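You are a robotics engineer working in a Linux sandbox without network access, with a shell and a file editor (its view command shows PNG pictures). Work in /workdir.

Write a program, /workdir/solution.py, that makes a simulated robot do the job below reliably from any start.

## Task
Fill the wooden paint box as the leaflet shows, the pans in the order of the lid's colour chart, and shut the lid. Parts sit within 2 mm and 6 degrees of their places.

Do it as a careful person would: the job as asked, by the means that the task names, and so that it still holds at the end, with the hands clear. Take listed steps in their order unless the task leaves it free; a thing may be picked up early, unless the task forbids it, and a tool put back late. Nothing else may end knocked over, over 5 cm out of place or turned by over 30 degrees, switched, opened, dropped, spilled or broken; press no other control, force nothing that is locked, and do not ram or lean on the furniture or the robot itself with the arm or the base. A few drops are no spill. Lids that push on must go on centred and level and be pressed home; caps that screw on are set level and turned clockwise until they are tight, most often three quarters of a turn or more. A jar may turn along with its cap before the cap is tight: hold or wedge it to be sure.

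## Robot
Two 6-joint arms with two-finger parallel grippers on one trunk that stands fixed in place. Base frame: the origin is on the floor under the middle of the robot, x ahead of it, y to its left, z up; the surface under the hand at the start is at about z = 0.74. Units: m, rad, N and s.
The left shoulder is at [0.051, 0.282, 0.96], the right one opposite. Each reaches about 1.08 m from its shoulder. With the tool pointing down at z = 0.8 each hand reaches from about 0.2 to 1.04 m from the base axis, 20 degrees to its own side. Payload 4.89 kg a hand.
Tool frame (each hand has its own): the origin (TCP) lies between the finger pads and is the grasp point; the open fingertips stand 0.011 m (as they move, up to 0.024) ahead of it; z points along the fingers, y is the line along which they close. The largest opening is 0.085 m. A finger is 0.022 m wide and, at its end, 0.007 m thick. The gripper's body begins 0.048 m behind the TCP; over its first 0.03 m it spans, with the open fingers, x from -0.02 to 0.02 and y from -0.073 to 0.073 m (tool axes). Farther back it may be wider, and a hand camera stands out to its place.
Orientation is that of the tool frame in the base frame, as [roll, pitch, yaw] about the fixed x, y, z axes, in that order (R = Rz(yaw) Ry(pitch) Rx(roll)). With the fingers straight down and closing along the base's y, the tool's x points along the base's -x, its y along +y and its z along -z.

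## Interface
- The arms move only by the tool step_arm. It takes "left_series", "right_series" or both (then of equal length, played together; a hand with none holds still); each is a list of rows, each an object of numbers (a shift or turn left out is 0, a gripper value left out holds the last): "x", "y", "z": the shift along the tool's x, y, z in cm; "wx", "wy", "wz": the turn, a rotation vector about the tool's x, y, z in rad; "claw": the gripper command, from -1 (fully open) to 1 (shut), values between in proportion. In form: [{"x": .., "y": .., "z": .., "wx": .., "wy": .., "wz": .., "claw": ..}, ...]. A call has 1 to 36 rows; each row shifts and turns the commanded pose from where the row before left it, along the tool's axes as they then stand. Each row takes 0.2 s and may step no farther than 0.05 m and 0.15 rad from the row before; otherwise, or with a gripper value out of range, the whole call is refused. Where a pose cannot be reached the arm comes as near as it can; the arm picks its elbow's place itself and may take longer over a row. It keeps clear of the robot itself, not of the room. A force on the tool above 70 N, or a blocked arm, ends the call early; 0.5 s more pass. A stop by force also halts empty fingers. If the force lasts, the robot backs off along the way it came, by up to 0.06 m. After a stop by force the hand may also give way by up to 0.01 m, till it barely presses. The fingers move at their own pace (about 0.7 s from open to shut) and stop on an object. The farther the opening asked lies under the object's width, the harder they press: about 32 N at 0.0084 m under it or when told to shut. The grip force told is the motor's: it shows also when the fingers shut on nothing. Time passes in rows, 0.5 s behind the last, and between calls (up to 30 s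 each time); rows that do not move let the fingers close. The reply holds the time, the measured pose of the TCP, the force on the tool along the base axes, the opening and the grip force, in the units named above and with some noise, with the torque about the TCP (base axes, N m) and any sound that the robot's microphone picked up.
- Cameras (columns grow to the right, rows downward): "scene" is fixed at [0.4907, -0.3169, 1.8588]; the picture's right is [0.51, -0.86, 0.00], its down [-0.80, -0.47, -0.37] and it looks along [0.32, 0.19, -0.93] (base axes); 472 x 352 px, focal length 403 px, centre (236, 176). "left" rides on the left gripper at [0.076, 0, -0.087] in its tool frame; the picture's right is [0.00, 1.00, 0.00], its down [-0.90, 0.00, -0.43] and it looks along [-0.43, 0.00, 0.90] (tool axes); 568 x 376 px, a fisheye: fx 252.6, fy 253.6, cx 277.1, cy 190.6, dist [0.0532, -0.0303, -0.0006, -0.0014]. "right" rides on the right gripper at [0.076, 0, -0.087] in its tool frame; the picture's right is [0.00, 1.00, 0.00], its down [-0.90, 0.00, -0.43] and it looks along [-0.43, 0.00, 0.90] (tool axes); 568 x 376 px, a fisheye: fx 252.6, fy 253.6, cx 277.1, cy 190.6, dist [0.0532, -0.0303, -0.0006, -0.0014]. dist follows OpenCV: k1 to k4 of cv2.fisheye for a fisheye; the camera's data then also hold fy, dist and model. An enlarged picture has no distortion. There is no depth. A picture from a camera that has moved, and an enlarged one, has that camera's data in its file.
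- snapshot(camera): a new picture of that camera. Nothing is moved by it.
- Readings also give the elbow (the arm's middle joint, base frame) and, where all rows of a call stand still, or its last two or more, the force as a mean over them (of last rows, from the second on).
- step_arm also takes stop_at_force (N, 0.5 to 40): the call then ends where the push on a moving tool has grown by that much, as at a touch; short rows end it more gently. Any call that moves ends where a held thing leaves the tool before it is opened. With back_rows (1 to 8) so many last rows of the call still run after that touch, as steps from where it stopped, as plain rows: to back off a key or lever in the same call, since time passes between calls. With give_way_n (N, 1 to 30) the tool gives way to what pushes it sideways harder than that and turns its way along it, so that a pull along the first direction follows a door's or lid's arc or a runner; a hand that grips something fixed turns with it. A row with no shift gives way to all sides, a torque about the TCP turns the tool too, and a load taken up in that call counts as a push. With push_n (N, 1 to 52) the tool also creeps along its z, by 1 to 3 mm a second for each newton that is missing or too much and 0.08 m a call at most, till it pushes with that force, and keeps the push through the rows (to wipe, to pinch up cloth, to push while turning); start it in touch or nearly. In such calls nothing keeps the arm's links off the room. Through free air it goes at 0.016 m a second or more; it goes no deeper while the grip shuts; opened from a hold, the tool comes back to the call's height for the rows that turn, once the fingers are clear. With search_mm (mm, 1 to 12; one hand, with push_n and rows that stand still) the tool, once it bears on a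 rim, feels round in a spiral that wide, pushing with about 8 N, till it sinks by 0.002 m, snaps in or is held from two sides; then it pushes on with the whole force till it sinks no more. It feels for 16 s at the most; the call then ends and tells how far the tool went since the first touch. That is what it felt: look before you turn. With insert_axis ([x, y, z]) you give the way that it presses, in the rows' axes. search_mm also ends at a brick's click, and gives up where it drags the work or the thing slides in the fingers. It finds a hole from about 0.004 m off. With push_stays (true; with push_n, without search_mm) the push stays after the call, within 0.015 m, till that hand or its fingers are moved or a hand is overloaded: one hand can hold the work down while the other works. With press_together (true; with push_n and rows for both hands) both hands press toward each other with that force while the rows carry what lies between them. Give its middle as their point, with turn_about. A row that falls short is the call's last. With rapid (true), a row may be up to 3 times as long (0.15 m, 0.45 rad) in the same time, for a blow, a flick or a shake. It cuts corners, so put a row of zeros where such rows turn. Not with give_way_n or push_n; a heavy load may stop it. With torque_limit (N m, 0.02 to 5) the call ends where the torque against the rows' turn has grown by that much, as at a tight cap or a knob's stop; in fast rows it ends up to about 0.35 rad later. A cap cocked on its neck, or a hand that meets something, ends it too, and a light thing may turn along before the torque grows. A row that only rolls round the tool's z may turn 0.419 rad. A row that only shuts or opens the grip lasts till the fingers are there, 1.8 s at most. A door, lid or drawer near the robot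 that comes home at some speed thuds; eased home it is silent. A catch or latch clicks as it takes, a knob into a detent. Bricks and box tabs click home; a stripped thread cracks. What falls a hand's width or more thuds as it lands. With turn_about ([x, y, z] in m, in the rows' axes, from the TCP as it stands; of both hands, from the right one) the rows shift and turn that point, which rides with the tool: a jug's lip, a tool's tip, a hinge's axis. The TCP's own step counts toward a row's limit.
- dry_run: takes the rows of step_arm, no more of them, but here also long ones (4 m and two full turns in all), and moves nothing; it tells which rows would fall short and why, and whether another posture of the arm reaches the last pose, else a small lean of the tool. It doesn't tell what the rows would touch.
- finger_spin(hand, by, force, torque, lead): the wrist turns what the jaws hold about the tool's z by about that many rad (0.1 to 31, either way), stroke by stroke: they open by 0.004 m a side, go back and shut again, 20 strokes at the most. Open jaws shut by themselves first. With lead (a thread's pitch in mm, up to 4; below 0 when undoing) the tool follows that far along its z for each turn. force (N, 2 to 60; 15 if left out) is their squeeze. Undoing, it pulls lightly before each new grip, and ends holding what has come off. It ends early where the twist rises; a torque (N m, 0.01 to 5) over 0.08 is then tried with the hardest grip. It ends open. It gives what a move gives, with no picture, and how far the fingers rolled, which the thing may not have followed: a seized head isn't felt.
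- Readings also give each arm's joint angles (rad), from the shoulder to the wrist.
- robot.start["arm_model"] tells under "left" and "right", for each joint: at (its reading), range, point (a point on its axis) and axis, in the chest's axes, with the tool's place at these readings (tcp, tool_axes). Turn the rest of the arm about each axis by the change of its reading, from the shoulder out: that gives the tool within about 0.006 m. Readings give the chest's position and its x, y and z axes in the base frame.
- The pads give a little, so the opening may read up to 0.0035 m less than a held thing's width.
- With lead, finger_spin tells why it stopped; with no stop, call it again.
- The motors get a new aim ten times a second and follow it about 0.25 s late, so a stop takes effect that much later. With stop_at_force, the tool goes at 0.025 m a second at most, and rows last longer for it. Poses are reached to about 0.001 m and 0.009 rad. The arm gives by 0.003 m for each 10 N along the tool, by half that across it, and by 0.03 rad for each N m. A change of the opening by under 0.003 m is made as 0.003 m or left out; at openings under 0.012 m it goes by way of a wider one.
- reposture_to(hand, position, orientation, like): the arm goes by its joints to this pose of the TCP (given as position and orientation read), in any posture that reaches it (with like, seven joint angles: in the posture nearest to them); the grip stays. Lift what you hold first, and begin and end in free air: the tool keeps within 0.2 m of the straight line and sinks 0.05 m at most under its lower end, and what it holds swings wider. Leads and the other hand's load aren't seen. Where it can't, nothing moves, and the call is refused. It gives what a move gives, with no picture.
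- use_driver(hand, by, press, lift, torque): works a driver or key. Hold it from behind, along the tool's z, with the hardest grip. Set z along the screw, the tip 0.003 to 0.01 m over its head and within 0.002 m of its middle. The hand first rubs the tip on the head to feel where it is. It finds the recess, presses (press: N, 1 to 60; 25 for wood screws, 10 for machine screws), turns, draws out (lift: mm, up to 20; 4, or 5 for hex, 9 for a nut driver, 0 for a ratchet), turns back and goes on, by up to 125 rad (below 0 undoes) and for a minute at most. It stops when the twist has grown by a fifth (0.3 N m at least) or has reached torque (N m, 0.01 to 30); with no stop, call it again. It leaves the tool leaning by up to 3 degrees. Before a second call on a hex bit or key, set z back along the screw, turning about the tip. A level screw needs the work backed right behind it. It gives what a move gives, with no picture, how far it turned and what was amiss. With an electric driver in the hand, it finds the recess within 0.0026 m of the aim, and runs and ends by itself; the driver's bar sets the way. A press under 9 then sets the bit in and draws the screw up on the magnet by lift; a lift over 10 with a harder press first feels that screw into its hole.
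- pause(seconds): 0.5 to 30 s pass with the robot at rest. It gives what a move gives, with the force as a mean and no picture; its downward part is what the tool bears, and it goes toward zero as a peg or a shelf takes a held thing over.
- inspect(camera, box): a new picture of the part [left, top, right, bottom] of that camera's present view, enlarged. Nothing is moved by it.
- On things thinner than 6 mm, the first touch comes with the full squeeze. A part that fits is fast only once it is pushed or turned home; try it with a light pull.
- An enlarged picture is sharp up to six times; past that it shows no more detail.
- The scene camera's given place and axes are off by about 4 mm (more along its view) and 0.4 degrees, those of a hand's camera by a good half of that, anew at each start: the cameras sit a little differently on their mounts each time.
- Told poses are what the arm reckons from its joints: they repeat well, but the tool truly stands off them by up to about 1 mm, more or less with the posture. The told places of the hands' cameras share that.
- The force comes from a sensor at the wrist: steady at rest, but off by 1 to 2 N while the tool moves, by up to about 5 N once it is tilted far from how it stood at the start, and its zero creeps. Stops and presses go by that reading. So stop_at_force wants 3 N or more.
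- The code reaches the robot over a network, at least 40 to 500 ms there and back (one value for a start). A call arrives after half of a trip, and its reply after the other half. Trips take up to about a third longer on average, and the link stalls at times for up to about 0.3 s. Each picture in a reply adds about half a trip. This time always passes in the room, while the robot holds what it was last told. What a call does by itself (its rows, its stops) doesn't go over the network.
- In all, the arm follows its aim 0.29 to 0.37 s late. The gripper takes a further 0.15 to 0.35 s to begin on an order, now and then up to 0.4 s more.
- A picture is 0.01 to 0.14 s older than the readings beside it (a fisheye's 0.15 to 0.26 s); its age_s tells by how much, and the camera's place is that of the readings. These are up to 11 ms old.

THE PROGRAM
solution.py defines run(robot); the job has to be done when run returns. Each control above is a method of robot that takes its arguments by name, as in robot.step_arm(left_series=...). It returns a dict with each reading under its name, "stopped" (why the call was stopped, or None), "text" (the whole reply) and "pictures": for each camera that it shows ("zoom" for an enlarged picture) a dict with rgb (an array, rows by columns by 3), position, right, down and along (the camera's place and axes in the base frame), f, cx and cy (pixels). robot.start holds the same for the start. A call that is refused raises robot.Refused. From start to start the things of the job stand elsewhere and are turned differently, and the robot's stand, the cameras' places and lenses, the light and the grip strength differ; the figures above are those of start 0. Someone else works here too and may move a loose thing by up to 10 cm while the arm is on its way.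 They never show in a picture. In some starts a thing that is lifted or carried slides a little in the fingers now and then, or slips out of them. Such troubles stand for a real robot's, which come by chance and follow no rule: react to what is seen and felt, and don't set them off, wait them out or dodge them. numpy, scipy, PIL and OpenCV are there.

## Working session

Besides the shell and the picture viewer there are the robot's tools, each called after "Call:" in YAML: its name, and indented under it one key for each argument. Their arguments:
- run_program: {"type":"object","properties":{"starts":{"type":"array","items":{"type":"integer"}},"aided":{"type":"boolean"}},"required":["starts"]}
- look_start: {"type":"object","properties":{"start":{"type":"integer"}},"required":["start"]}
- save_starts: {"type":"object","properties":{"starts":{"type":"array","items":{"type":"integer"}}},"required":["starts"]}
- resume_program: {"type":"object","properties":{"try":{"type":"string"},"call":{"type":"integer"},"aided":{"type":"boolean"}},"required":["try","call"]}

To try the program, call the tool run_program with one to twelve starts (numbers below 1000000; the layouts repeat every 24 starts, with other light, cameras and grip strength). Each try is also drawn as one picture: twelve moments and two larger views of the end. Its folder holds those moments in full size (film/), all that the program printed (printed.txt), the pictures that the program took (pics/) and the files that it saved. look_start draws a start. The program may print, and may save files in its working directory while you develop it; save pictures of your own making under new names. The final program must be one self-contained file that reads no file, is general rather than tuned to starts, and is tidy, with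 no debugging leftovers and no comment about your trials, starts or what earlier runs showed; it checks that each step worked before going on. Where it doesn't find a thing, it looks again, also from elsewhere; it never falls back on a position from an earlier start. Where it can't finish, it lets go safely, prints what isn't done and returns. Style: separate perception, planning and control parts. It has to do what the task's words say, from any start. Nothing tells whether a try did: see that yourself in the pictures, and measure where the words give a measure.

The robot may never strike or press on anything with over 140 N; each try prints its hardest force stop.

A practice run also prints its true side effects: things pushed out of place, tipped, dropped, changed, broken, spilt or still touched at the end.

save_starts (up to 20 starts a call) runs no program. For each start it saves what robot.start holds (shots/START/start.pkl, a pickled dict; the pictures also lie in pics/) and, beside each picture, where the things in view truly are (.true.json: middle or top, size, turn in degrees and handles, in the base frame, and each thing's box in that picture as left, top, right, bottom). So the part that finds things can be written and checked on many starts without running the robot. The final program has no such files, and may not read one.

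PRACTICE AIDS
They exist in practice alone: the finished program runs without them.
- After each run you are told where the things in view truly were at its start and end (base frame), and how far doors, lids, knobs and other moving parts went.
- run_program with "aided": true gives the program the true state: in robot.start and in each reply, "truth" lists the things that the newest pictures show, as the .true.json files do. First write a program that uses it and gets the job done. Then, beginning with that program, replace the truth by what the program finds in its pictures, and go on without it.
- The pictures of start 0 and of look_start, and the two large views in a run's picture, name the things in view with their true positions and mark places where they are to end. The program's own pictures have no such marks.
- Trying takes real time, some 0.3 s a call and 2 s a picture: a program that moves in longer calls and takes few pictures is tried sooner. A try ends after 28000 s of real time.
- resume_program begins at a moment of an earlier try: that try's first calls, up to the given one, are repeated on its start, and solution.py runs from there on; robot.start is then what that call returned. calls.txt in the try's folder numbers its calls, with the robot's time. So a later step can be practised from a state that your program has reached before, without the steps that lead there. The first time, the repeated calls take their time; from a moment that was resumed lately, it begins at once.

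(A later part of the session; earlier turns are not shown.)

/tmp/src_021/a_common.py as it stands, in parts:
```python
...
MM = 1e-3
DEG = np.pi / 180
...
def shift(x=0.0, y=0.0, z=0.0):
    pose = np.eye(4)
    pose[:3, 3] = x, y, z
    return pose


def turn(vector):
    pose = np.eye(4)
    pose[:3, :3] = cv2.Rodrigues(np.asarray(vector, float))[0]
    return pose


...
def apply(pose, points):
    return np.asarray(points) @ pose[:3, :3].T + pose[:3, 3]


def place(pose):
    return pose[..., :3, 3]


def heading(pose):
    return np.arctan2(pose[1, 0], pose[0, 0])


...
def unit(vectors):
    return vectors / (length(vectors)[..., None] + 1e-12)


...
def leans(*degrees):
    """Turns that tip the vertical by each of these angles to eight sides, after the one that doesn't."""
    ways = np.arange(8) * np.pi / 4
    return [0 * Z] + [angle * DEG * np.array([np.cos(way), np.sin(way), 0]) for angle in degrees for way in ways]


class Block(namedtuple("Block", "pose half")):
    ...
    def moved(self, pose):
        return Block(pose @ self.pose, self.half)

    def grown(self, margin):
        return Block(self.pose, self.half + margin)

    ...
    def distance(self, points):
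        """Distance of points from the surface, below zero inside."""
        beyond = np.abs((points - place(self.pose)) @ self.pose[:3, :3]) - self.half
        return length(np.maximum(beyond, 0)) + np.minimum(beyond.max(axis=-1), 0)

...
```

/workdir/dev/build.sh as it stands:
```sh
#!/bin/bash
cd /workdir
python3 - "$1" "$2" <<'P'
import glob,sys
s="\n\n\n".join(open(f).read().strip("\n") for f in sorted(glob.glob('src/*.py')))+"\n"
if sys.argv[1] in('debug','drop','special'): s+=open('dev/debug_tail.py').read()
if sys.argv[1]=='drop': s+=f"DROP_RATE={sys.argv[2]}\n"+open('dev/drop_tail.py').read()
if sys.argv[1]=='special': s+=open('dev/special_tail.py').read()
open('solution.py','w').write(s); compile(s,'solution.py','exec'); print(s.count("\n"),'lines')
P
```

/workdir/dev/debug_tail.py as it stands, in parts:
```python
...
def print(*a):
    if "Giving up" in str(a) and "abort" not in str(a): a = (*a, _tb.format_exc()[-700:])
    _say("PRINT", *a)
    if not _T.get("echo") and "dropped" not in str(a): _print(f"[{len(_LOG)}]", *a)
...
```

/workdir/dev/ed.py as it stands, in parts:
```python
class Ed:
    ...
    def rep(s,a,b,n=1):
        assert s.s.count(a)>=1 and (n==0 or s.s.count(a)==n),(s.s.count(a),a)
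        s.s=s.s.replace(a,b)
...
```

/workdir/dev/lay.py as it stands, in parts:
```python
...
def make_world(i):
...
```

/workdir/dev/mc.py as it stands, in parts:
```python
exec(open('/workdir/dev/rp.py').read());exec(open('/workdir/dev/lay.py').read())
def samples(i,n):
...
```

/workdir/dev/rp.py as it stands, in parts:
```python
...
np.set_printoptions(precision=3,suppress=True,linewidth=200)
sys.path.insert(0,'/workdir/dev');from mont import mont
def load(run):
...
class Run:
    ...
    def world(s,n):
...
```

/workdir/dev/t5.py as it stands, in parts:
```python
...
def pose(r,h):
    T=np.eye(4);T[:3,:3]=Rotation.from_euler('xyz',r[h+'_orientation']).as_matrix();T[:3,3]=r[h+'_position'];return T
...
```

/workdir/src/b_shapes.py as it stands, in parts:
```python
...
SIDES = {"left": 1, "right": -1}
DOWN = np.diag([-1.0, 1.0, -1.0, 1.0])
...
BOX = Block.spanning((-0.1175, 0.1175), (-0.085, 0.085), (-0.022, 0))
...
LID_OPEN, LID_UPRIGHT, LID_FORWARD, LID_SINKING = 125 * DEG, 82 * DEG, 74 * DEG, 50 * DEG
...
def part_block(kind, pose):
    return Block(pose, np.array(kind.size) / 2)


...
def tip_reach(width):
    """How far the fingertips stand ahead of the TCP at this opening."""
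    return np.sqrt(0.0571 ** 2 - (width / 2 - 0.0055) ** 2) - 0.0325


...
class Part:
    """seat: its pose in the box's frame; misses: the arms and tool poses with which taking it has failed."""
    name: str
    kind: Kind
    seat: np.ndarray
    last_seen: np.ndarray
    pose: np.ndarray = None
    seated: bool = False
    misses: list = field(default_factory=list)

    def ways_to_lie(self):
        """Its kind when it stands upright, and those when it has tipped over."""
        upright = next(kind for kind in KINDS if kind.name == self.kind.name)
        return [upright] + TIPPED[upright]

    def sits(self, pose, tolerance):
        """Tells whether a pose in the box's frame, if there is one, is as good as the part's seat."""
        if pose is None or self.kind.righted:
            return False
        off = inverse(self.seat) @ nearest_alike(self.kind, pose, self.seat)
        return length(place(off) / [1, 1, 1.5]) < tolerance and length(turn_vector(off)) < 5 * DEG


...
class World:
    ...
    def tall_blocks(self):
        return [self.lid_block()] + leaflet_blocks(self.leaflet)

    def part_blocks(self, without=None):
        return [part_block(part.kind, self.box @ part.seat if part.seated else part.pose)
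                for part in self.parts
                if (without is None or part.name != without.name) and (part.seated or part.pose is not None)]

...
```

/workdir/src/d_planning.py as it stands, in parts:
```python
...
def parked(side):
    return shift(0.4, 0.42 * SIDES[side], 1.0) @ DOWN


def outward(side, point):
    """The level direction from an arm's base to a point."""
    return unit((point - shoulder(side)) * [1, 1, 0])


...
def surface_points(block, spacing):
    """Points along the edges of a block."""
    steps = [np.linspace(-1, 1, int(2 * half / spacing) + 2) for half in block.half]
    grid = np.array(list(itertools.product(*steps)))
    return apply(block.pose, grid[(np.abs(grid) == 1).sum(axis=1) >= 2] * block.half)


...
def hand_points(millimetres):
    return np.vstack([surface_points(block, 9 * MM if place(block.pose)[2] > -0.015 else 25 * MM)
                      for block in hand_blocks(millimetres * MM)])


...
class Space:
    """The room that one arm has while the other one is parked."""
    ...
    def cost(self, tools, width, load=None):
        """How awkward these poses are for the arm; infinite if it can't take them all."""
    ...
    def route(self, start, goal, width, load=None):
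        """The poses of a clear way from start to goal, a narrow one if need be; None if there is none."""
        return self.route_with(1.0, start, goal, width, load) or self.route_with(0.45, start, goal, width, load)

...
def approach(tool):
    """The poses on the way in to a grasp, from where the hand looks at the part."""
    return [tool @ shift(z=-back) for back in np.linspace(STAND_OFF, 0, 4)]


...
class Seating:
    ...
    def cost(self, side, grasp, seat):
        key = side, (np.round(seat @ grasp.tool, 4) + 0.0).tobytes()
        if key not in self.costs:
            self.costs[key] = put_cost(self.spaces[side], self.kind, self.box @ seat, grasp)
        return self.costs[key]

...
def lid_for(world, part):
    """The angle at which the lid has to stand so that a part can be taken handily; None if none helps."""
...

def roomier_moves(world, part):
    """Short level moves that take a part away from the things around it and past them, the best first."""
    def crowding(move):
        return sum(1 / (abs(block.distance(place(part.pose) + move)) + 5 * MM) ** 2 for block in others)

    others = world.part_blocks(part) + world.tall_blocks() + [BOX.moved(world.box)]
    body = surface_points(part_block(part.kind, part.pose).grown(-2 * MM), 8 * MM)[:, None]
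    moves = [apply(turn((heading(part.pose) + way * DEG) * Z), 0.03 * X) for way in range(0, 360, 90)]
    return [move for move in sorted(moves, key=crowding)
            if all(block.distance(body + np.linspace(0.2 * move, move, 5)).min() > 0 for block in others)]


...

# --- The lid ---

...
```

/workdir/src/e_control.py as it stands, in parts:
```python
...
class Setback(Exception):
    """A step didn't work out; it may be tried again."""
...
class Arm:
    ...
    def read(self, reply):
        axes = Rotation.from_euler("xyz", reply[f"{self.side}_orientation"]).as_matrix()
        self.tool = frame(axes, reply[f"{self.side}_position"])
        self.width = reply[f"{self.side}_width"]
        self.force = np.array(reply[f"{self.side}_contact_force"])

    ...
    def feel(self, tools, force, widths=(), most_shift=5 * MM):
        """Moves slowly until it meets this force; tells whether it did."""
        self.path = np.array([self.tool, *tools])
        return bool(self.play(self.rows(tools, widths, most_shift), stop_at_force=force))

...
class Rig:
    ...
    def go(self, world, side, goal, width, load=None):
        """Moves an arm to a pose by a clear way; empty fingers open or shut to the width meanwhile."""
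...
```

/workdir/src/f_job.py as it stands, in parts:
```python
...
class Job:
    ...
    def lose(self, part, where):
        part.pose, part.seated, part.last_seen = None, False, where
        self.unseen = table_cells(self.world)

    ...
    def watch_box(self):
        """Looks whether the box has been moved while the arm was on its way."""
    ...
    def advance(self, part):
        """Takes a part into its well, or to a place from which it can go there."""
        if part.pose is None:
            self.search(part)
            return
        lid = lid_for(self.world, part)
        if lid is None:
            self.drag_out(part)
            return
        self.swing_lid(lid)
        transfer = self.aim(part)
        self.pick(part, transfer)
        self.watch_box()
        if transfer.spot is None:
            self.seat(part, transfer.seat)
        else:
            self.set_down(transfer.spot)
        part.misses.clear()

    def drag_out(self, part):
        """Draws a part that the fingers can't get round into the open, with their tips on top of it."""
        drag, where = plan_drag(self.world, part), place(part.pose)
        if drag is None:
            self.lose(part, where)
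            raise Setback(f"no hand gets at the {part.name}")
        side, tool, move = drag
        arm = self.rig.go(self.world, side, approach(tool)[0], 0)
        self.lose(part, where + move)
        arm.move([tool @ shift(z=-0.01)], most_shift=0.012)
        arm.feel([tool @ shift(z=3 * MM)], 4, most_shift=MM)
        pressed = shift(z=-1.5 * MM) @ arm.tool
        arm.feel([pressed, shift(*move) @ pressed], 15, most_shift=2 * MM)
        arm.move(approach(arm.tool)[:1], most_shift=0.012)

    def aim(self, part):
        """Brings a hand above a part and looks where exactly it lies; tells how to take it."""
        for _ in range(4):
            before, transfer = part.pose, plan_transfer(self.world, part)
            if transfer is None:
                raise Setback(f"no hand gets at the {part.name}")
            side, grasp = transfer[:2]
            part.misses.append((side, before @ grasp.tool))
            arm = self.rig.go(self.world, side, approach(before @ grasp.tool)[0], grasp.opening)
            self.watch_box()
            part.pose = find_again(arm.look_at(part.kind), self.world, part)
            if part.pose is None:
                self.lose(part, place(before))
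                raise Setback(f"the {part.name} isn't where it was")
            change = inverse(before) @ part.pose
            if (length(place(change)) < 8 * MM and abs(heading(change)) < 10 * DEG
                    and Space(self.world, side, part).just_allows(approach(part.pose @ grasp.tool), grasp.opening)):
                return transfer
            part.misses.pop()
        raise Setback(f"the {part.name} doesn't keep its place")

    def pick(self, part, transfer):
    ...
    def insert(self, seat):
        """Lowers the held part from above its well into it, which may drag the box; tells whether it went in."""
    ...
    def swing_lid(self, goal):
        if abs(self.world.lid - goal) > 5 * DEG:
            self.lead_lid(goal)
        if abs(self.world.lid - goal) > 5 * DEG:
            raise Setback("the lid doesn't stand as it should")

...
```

```bash
cd /workdir && export OMP_NUM_THREADS=1 OPENBLAS_NUM_THREADS=1 && cat > /tmp/e.py <<'E'
import sys; sys.path.insert(0,'/workdir/dev')
s=open('src/d_planning.py').read()
a=s.index('def roomier_moves');b=s.index('# --- The lid ---')
new='''# --- Drags: shut fingertips on top of a part draw it to where it can be grasped ---

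# tool: its pose as the tips touch the part; press: the direction in which they come down on it.
Drag = namedtuple("Drag", "side tool press move")
DRAG_LENGTH, DRAG_INSET = 0.03, 6 * MM


def neighbours(world, part):
    return world.part_blocks(part) + world.tall_blocks() + [BOX.moved(world.box)]


def slides_freely(world, part, move):
    body = surface_points(part_block(part.kind, part.pose).grown(-2 * MM), 8 * MM)[:, None]
    return all(block.distance(body + np.linspace(0.2 * move, move, 5)).min() > 0 for block in neighbours(world, part))


def freeing_drags(world, part):
    """Drags, by its middle, that take a hemmed-in part away from the things around it, the best first."""
    def crowding(move):
        return sum(1 / (abs(block.distance(place(part.pose) + move)) + 5 * MM) ** 2 for block in others)

    top, others = apply(part.pose, part.kind.size[2] / 2 * Z), neighbours(world, part)
    moves = [apply(turn((heading(part.pose) + way * DEG) * Z), DRAG_LENGTH * X) for way in range(0, 360, 90)]
    moves = [move for move in sorted(moves, key=crowding) if slides_freely(world, part, move)]
    for move, lean, ahead in itertools.product(moves, leans(15, 30, 45), (-4, -2, 0, 2)):
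        spot = shift(*top + ahead * MM * unit(move)) @ turn(heading(part.pose) * Z) @ turn(lean)
        for spin, side in itertools.product(range(0, 360, 90), SIDES):
            tool = spot @ turn(spin * DEG * Z) @ DOWN @ shift(z=-tip_reach(0))
            yield Drag(side, tool, tool[:3, 2], move)


def nearing_drags(world, part):
    """Drags, by its near end, that draw a far part toward an arm, the best first."""
    top = np.array(part.kind.size) / 2 - DRAG_INSET * (X + Y)
    for veer, side in itertools.product((0, -30, 30, -60, 60), SIDES):
        away = outward(side, place(part.pose))
        move = apply(turn(veer * DEG * Z), -DRAG_LENGTH * away)
        if not slides_freely(world, part, move):
            continue
        spot = apply(part.pose, np.clip(Z - 0.02 * away @ part.pose[:3, :3], -top, top))
        for lean, aside, spin in itertools.product((30, 45, 55), (0, -20, 20, -40, 40), (90, 270, 0, 180)):
            bearing = np.arctan2(away[1], away[0]) + aside * DEG
            axes = turn(bearing * Z) @ turn(-lean * DEG * Y) @ turn(spin * DEG * Z) @ DOWN
            tips = apply(axes, hand_points(0))
            lowest = tips[tips[:, 2] < tips[:, 2].min() + 0.5 * MM].mean(axis=0)
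            yield Drag(side, shift(*spot - lowest) @ axes, -Z, move)


def drag_approach(drag):
    return approach(shift(*-0.01 * drag.press) @ drag.tool)


def plan_drag(world, part):
    """The angle at which the lid has to stand for a drag, and that drag; None for both if there is none."""
    for lid in (world.lid, LID_UPRIGHT, LID_OPEN):
        room = replace(world, lid=lid)
        spaces = {side: Space(room, side, part) for side in SIDES}
        for drag in itertools.chain(freeing_drags(room, part), nearing_drags(room, part)):
            if spaces[drag.side].cost([*drag_approach(drag), drag.tool, shift(*drag.move) @ drag.tool], 0) < 5:
                return lid, drag
    return None, None


'''
open('src/d_planning.py','w').write(s[:a]+new+s[b:])
s=open('src/f_job.py').read()
a=s.index('    def drag_out');b=s.index('    def aim(')
new='''    def drag_out(self, part):
        """Draws a part that the fingers can't get round into the open, with their tips on top of it."""
        (lid, drag), where = plan_drag(self.world, part), place(part.pose)
        if drag is None:
            self.lose(part, where)
            raise Setback(f"no hand gets at the {part.name}")
        self.swing_lid(lid)
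        arm = self.rig.go(self.world, drag.side, drag_approach(drag)[0], 0)
        self.lose(part, where + drag.move)
        arm.move(drag_approach(drag)[-1:], most_shift=0.012)
        arm.feel([shift(*3 * MM * drag.press) @ drag.tool], 4, most_shift=MM)
        pressed = shift(z=-1.5 * MM) @ arm.tool
        arm.feel([pressed, shift(*drag.move) @ pressed], 15, most_shift=2 * MM)
        arm.move(drag_approach(drag._replace(tool=arm.tool))[::-1], most_shift=0.016)

'''
open('src/f_job.py','w').write(s[:a]+new+s[b:])
E
python /tmp/e.py && cat > /tmp/c.py <<'E'
exec(open('/workdir/dev/rp.py').read());exec(open('/workdir/dev/lay.py').read())
L=[['11','yellow_pan','1.041','-0.048','-66','','3011']]+[l.split() for f in('/tmp/far0.txt','/tmp/far1.txt','/tmp/mc0.txt','/tmp/mc1.txt') for l in open(f) if 'NONE' in l or 'drag' in l]
for l in L[int(sys.argv[1])::2]:
    W=make_world(int(l[0]));p=[p for p in W.parts if p.name==l[1].replace('_',' ')][0]
    p.pose=shift(float(l[2]),float(l[3]),place(p.pose)[2])@turn(float(l[4])*DEG*Z)
    out=[];t=time.time()
    for k in range(6):
        lid,d=plan_drag(W,p)
        if d is None: out.append('NONE');break
        W.lid=lid
        way=Space(W,d.side).route(parked(d.side),drag_approach(d)[0],0) is not None
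        out.append('%s%s%d(%.0f,%.0f)%s'%('N' if d.press[2]==-1 and d.tool[2,2]>-.99 else 'F',d.side[0],lid/DEG,*d.move[:2]/MM,'' if way else 'NOWAY'));p.pose=shift(*d.move)@p.pose
        if lid_for(W,p) is not None: out.append('ok');break
    if out!=['NONE']: print(*l[:8],out,'%.0fs'%(time.time()-t),flush=True)
E
(timeout 570 python /tmp/c.py 0 > /tmp/c0.txt & timeout 570 python /tmp/c.py 1 > /tmp/c1.txt; wait); cat /tmp/c0.txt /tmp/c1.txt
```

```text
11 yellow_pan 1.041 -0.048 -66  3011 ['Nl82(-27,13)', 'ok'] 5s
4 yellow_pan 1.0320 0.0147 -35.8 r=1.032 reach=1.053 NONE ['Nr125(-3,-30)', 'ok'] 4s
11 yellow_pan 1.0509 -0.0209 -68.8 r=1.051 reach=1.068 NONE ['Nl125(-27,12)', 'ok'] 5s
11 wax_block 1.0557 -0.0133 -24.3 r=1.056 reach=1.076 NONE ['Nl125(-28,12)', 'ok'] 1s
19 brown_pan 1.0696 -0.2942 56.6 r=1.109 reach=1.017 NONE ['Nr82(-30,-4)', 'ok'] 5s
19 brown_pan 1.0555 -0.2553 42.3 r=1.086 reach=1.009 NONE ['Nr125(-30,-5)', 'ok'] 1s
19 brown_pan 1.0678 -0.2725 51.1 r=1.102 reach=1.019 NONE ['Nr82(-30,-4)', 'ok'] 5s
4 yellow_pan 1.0248 0.0175 -15.6 r=1.025 reach=1.045 NONE ['Fl82(8,29)', 'ok'] 4s
14 brush 0.8502 -0.3536 -84.9 r=0.921 reach=0.793 drag ['Fr125(-30,-3)', 'ok'] 0s
20 brush 0.9684 -0.2485 -81.5 r=1.000 reach=0.924 drag ['Fr125(-4,30)', 'Fr125(-4,30)', 'Fr125(-4,30)', 'Fr125(4,-30)', 'Fr125(-4,30)', 'Fr125(4,-30)'] 1s
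5 brush 0.9094 -0.0484 -89.1 r=0.911 reach=0.927 NONE ['Fr82(30,0)', 'ok'] 5s
7 brush 0.9781 -0.1856 -84.5 r=0.996 reach=0.948 drag ['Fr125(-30,-3)', 'ok'] 0s
11 brush 0.9771 -0.3649 -86.0 r=1.043 reach=0.919 drag ['Fr125(-30,-2)', 'ok'] 0s
23 brush 0.9789 -0.1248 -93.3 r=0.987 reach=0.965 drag ['Fr125(-30,2)', 'Fr125(2,30)', 'Fr125(2,30)', 'Fr125(-2,-30)', 'Fr125(2,30)', 'Fr125(-2,-30)'] 3s
23 brush 0.9916 -0.1888 -82.8 r=1.009 reach=0.960 drag ['Fr125(-30,-4)', 'Fr125(-30,-4)', 'ok'] 0s
4 yellow_pan 1.0248 0.0175 -15.6 r=1.025 reach=1.045 NONE ['Fl82(8,29)', 'ok'] 4s
4 yellow_pan 1.0294 0.0056 -31.1 r=1.029 reach=1.054 NONE ['Nr125(-3,-30)', 'Fr125(26,-15)', 'ok'] 5s
1 red_pan 1.0540 -0.0017 -85.5 r=1.054 reach=1.078 NONE ['Nl125(-28,12)', 'ok'] 2s
3 brown_pan 1.0158 -0.0608 -176.1 r=1.018 reach=1.021 NONE ['Nr125(-28,-11)', 'Nl125(-27,14)', 'ok'] 8s
3 brown_pan 1.0171 -0.0594 -164.9 r=1.019 reach=1.023 NONE ['Nr125(-28,-11)', 'Fr125(-8,29)', 'ok'] 6s
11 yellow_pan 1.0490 -0.0198 -75.4 r=1.049 reach=1.067 NONE ['Nl125(-27,12)', 'ok'] 5s
11 wax_block 1.0818 0.0578 -27.5 r=1.083 reach=1.084 NONE ['Nl125(-28,10)', 'ok'] 1s
19 brown_pan 1.0710 -0.2697 50.7 r=1.104 reach=1.022 NONE ['Nr82(-23,-19)', 'ok'] 5s
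19 brown_pan 1.0627 -0.2633 47.0 r=1.095 reach=1.015 NONE ['Nr125(-30,-5)', 'ok'] 2s
19 brown_pan 1.0812 -0.2937 51.5 r=1.120 reach=1.029 NONE ['Nr82(-30,-4)', 'Nr82(-30,-4)', 'ok'] 8s
19 brown_pan 1.0560 -0.3035 34.0 r=1.099 reach=1.003 NONE ['Fr82(-17,25)', 'ok'] 3s
19 brown_pan 1.0633 -0.3055 33.5 r=1.106 reach=1.010 NONE ['Nr82(-30,-3)', 'Fr82(-17,25)', 'ok'] 7s
4 yellow_pan 1.0320 0.0147 -35.8 r=1.032 reach=1.053 NONE ['Nr125(-3,-30)', 'ok'] 4s
20 brush 0.9672 -0.2291 -84.4 r=0.994 reach=0.927 drag ['Fr125(-3,30)', 'Fr125(-3,30)', 'Fr125(3,-30)', 'Fr125(-3,30)', 'Fr125(3,-30)', 'Fr125(-3,30)'] 1s
5 brush 0.8936 -0.0894 -90.3 r=0.898 reach=0.897 drag ['Fr125(30,-0)', 'ok'] 1s
7 brush 0.9804 -0.3424 -91.1 r=1.038 reach=0.924 drag ['Fr125(-30,1)', 'ok'] 0s
7 brush 0.9910 -0.3421 -90.5 r=1.048 reach=0.934 drag ['Fr125(-30,0)', 'ok'] 0s
15 brush 0.9123 -0.4464 -86.4 r=1.016 reach=0.853 drag ['Fr125(-30,-2)', 'ok'] 0s
23 brush 0.9428 -0.1212 -86.7 r=0.951 reach=0.932 drag ['Fr125(-2,30)', 'Fr125(-2,30)', 'Fr125(2,-30)', 'Fr125(-2,30)', 'Fr125(2,-30)', 'Fr125(-2,30)'] 3s
```

```bash
cd /workdir && export OMP_NUM_THREADS=1 OPENBLAS_NUM_THREADS=1 && cat > /tmp/e.py <<'E'
import sys; sys.path.insert(0,'/workdir/dev')
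from ed import Ed
with Ed('src/b_shapes.py') as e:
    e.rep('''    """seat: its pose in the box's frame; misses: the arms and tool poses with which taking it has failed."""''',
'''    """A thing that belongs into the box.

    seat: its pose in the box's frame; misses: the arms and tool poses with which taking it has failed;
    drags: the moves by which it has been dragged since it was last taken.
    """''')
    e.rep('''    misses: list = field(default_factory=list)
''','''    misses: list = field(default_factory=list)
    drags: list = field(default_factory=list)
''')
with Ed('src/d_planning.py') as e:
    e.rep('''def slides_freely(world, part, move):
    body = surface_points(part_block(part.kind, part.pose).grown(-2 * MM), 8 * MM)[:, None]
    return all(block.distance(body + np.linspace(0.2 * move, move, 5)).min() > 0 for block in neighbours(world, part))
''','''def may_slide(world, part, move):
    """Tells whether a move takes the part past its neighbours, and not back where it came from."""
    body = surface_points(part_block(part.kind, part.pose).grown(-2 * MM), 8 * MM)
    track = body[:, None] + np.linspace(0.2 * move, move, 5)
    return (all(unit(move) @ unit(made) > -0.7 for made in part.drags)
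            and all(block.distance(track).min() > 0 for block in neighbours(world, part)))
''')
    e.rep('if slides_freely(world, part, move)]','if may_slide(world, part, move)]')
    e.rep('if not slides_freely(world, part, move):','if not may_slide(world, part, move):')
with Ed('src/f_job.py') as e:
    e.rep('''        if drag is None:
            self.lose(part, where)
''','''        if drag is None:
            part.drags.clear()
            self.lose(part, where)
''')
    e.rep('''        self.lose(part, where + drag.move)
''','''        part.drags.append(drag.move)
        self.lose(part, where + drag.move)
''')
    e.rep('''        self.pick(part, transfer)
        self.watch_box()
''','''        part.drags.clear()
        self.pick(part, transfer)
        self.watch_box()
''')
E
python /tmp/e.py; sed -i "s/^for l in L\[int/L=[l for l in L if l[1]=='brush']\nfor l in L[int/" /tmp/c.py; (timeout 570 python /tmp/c.py 0 > /tmp/c0.txt & timeout 570 python /tmp/c.py 1 > /tmp/c1.txt; wait); cat /tmp/c0.txt /tmp/c1.txt | grep "^2[03]"
cat > dev/resume_tail.py <<'E'

# ---- lets the program begin in the middle of an earlier try ----
_run2 = run
class _Resumed:
    def __init__(s, robot):
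        s._r, s.Refused = robot, robot.Refused
        start = dict(robot.pause(seconds=0.5))
        start["pictures"] = {c: robot.snapshot(camera=c)["pictures"][c] for c in ("scene", "left", "right")}
        start["arm_model"] = {h: {"tool_axes": Rotation.from_euler("xyz", start[h + "_orientation"]).as_matrix().T} for h in SIDES}
        s.start = start
    def __getattr__(s, n): return getattr(s._r, n)
def run(robot): _run2(_Resumed(robot))
E
dev/build.sh debug; cat dev/resume_tail.py >> solution.py; tail -2 runs/033_start3011/calls.txt
```

```text
20 brush 0.9684 -0.2485 -81.5 r=1.000 reach=0.924 drag ['Fr125(-4,30)', 'Fr125(-4,30)', 'Fr125(-4,30)', 'Fr125(4,-30)', 'Fr125(-4,30)', 'Fr125(4,-30)'] 1s
23 brush 0.9789 -0.1248 -93.3 r=0.987 reach=0.965 drag ['Fr125(-30,2)', 'Fr125(2,30)', 'Fr125(2,30)', 'Fr125(-2,-30)', 'Fr125(2,30)', 'Fr125(-2,-30)'] 3s
23 brush 0.9916 -0.1888 -82.8 r=1.009 reach=0.960 drag ['Fr125(-30,-4)', 'Fr125(-30,-4)', 'ok'] 0s
20 brush 0.9672 -0.2291 -84.4 r=0.994 reach=0.927 drag ['Fr125(-3,30)', 'Fr125(-3,30)', 'Fr125(3,-30)', 'Fr125(-3,30)', 'Fr125(3,-30)', 'Fr125(-3,30)'] 1s
23 brush 0.9428 -0.1212 -86.7 r=0.951 reach=0.932 drag ['Fr125(-2,30)', 'Fr125(-2,30)', 'Fr125(2,-30)', 'Fr125(-2,30)', 'Fr125(2,-30)', 'Fr125(-2,30)'] 3s
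2386 lines
116 354.4 s snapshot
117 361.0 s step_arm
```

Call:
resume_program:
  try: "033_start3011"
  call: 117

```text
start 3011: the program ran to its end; ended at 903 s after 289 calls; force stops 0; side effects: none; picture: runs/034_start3011/film.png
truly, at the start (base frame, m): wooden paint box middle [0.747, -0.164, 0.751], turned -80.0 degrees; large green pan middle [0.649, 0.181, 0.748], turned -78.0 degrees; large red pan middle [0.875, 0.014, 0.748], turned -105.0 degrees; large blue pan middle [0.82, 0.076, 0.748], turned 78.0 degrees; large yellow pan middle [0.96, -0.035, 0.748], turned -68.0 degrees; large black pan middle [0.909, 0.084, 0.748], turned 1.0 degrees; large pink pan middle [0.855, 0.189, 0.748], turned -50.0 degrees; large orange pan middle [0.864, -0.524, 0.748], turned 7.0 degrees; large purple pan middle [0.754, -0.37, 0.748], turned 7.0 degrees; steel water cup middle [0.711, -0.448, 0.751], turned -64.0 degrees; white wax block middle [1.034, 0.035, 0.747], turned -22.0 degrees; travel brush middle [0.909, -0.379, 0.747], turned 174.0 degrees; paint box lid middle [0.889, -0.139, 0.824], turned to 125.0 degrees (shut 0.0, open 125.0)
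truly, at the end (base frame, m): wooden paint box middle [0.743, -0.167, 0.751], turned -80.0 degrees; large green pan middle [0.724, -0.14, 0.763], turned -80.0 degrees; large red pan middle [0.785, -0.129, 0.763], turned -80.0 degrees; large blue pan middle [0.713, -0.079, 0.763], turned 100.0 degrees; large yellow pan middle [0.774, -0.068, 0.763], turned -80.0 degrees; large black pan middle [0.734, -0.201, 0.763], turned -81.0 degrees; large pink pan middle [0.79, -0.16, 0.763], turned -81.0 degrees; large brown pan middle [0.729, -0.171, 0.763], turned -80.0 degrees; large teal pan middle [0.718, -0.11, 0.763], turned 100.0 degrees; large orange pan middle [0.78, -0.099, 0.763], turned 100.0 degrees; large purple pan middle [0.795, -0.191, 0.763], turned -80.0 degrees; steel water cup middle [0.802, -0.242, 0.761], turned -40.0 degrees; white wax block middle [0.743, -0.252, 0.764], turned -80.0 degrees; travel brush middle [0.682, -0.178, 0.765], turned 166.0 degrees
truly, parts that move: paint box lid turns from 0 (shut) to 125 (open) degrees: 125 at the start, -0 to 125 on the way, -0 at the end
[45] Trying again: a part slipped out of the fingers.
[286] The box is filled and shut.
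cpu 72s sim 904s calls 286
```

```bash
cd /workdir && export OMP_NUM_THREADS=1 OPENBLAS_NUM_THREADS=1 && head -40 runs/034_start3011/trace.txt | cut -c1-600; sed -i "s/;p.pose=shift(\*d.move)@p.pose/;p.pose=shift(*d.move)@p.pose;p.drags.append(d.move)/; s/range(6)/range(10)/" /tmp/c.py;  (timeout 570 python /tmp/c.py 0 > /tmp/c0.txt & timeout 570 python /tmp/c.py 1 > /tmp/c1.txt; wait); cat /tmp/c0.txt /tmp/c1.txt | grep "^2[03]"
```

```text
[4 367s] calibrated_mount sup 1.00(0.9 -1.4 0.1 | 0.0 -0.0 -0.1)
[18 383s] calibrated_mount sup 1.00(-0.8 3.3 -5.2 | 0.0 0.0 0.0)
[30 397s] find_box 747.2,-165.2,762.0@-79.9
[30 397s] read_chart usual
[31 397s] find_box 750.7,-153.5,762.0@-79.5
[31 397s] distinct blue pan 820.4,75.6,748.0@77.9 q457; brush 909.9,-379.8,747.0@-68.1 q431; orange pan 866.0,-524.3,748.0@7.5 q426; pink pan 855.0,188.2,748.0@129.5 q424; red pan 875.0,13.5,748.0@74.8 q423; green pan 649.2,180.7,748.0@102.6 q412; brown pan 589.5,-150.8,748.0@110.6 q410; purple pan 755.5,-371.1,748.0@6.8 q396; wax block 1033.4,35.8,747.0@157.1 q391; black pan 908.8,84.0,748.0@-0.5 q370; water cup 713.0,-447.6,751.0@0.0 q342; teal pan 620.3,-239.9,748.0@27.2 q336; yellow pan 1039.8,-48.0,748.0@113.6 q162
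[31 397s] DRAG_OUT yellow pan PRINT
[34 437s] STOP row 14 (left hand): the force on the tool changed by as muc
[36 443s] SEARCH yellow pan [ 1.013 -0.035  0.748]
[38 446s] distinct black pan 909.1,84.3,748.0@0.3 q437; red pan 875.3,13.9,748.0@74.7 q436; wax block 1035.0,34.9,747.0@157.1 q434; blue pan 820.5,76.2,748.0@78.0 q330; yellow pan 1015.0,-34.8,748.0@114.3 q190; purple pan 754.6,-370.4,748.0@9.3 q165
[38 446s] search 1015.0,-34.8,748.0@114.3
[40 457s] find_box 750.7,-153.5,762.0@-79.5
[41 457s] distinct yellow pan 1014.1,-34.9,748.0@114.2 q770
[41 457s] PICK yellow pan left tilt 50 w43 o55 fetch
[45 465s] STOP row 5 (left hand): the held thing left the tool; the comman
[45 465s] PRINT Trying again: a part slipped out of the fingers.
[46 466s] SEARCH yellow pan [ 1.006 -0.025  0.77 ]
[48 470s] distinct red pan 875.4,13.9,748.0@74.9 q483; yellow pan 1007.8,-29.3,748.0@120.1 q422; wax block 1033.9,34.5,747.0@157.1 q262
[48 470s] search 1007.8,-29.3,748.0@120.1
[50 480s] find_box 750.7,-153.5,762.0@-79.5
[51 480s] distinct yellow pan 1008.0,-29.8,748.0@119.9 q611
[51 480s] PICK yellow pan left tilt 45 w40 o52 fetch
[56 488s] find_box 750.7,-153.5,762.0@-79.5
[58 496s] STOP row 13 (left hand): the force on the tool changed by as muc
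[58 496s] RELEASE off (-0.6 0.1 -1.0 | -0.1 -0.2 0.2) w 39.0 F [ 1.8 -2.9  1.8]
[62 502s] find_box False
[63 502s] find_box 746.2,-163.6,762.0@-79.9
[64 502s] distinct yellow pan 673.4,0.6,748.0@150.7 q771
[64 502s] PICK yellow pan left tilt 0 w38 o50 
[69 510s] find_box False
[70 510s] find_box 746.5,-163.9,762.0@-80.0
[72 514s] fit_box sup 1.00 1.00 (-0.8 -0.1 -0.5 | -0.0 0.0 -0.1) 746.9,-164.4,761.5@-80.0
[72 514s] fit_held sup 0.89 0.89 max 0.90 (-0.1 -0.0 0.2 | -0.0 0.1 -0.1)
[74 518s] RELEASE off (0.7 -0.0 -0.0 | 0.1 -0.5 0.0) w 38.1 F [0.2 0.1 1.4]
[77 521s] fit_box sup 1.00 1.00 (0.1 -0.2 -0.4 | -0.0 0.0 -0.0) 746.9,-164.3,761.6@-80.0
[77 521s] fit_seated yellow pan True sup 1.00 (-0.2 0.2 0.0 | 0.0 -0.0 -0.0)
[80 530s] find_box 750.6,-153.4,762.0@-79.5
[81 530s] distinct orange pan 864.3,-523.7,748.0@7.2 q767
[81 530s] PICK orange pan right tilt 0 w38 o50 
[86 538s] find_box 750.7,-153.4,762.0@-79.5
20 brush 0.9684 -0.2485 -81.5 r=1.000 reach=0.924 drag ['Fr125(-4,30)', 'Fr125(-4,30)', 'Fr125(-4,30)', 'Nr125(-29,7)', 'ok'] 1s
23 brush 0.9789 -0.1248 -93.3 r=0.987 reach=0.965 drag ['Fr125(-30,2)', 'Fr125(2,30)', 'Fr125(2,30)', 'Fr125(-30,2)', 'Fr125(-30,2)', 'ok'] 3s
23 brush 0.9916 -0.1888 -82.8 r=1.009 reach=0.960 drag ['Fr125(-30,-4)', 'Fr125(-30,-4)', 'ok'] 1s
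20 brush 0.9672 -0.2291 -84.4 r=0.994 reach=0.927 drag ['Fr125(-3,30)', 'Fr125(-3,30)', 'Fr125(-3,30)', 'Nr125(-20,-22)', 'ok'] 4s
23 brush 0.9428 -0.1212 -86.7 r=0.951 reach=0.932 drag ['Fr125(-2,30)', 'Fr125(-2,30)', 'Fr125(30,2)', 'Fr125(-2,30)', 'Fr125(30,2)', 'Fr125(30,2)', 'Fr125(-2,30)', 'Fr125(-2,30)', 'NONE'] 6s
```

```bash
cd /workdir && dev/build.sh && awk 'length>120' solution.py | wc -l && grep -n "_six\|_trace\|pickle\|open(\|fake\|truth" solution.py; python - <<'E'
import ast,re,collections
s=open('/workdir/solution.py').read();t=ast.parse(s)
c=collections.Counter(re.findall(r'[A-Za-z_]\w*',s))
names=[n.name for n in ast.walk(t) if isinstance(n,(ast.FunctionDef,ast.ClassDef))]+[n.id for n in ast.walk(t) if isinstance(n,ast.Name) and isinstance(n.ctx,ast.Store)]
print('unused:',sorted({n for n in names if c[n]<2}))
import builtins
defined=set(names)|{a.arg for a in ast.walk(t) if isinstance(a,ast.arg)}|{(a.asname or a.name) for a in ast.walk(t) if isinstance(a,ast.alias)}|set(dir(builtins))|{h.name for h in ast.walk(t) if isinstance(h,ast.ExceptHandler)}
print('undefined:',{n.id for n in ast.walk(t) if isinstance(n,ast.Name)}-defined)
E
cp solution.py dev/solution_035.py
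```

```text
2294 lines
0
unused: ['run']
undefined: set()
```

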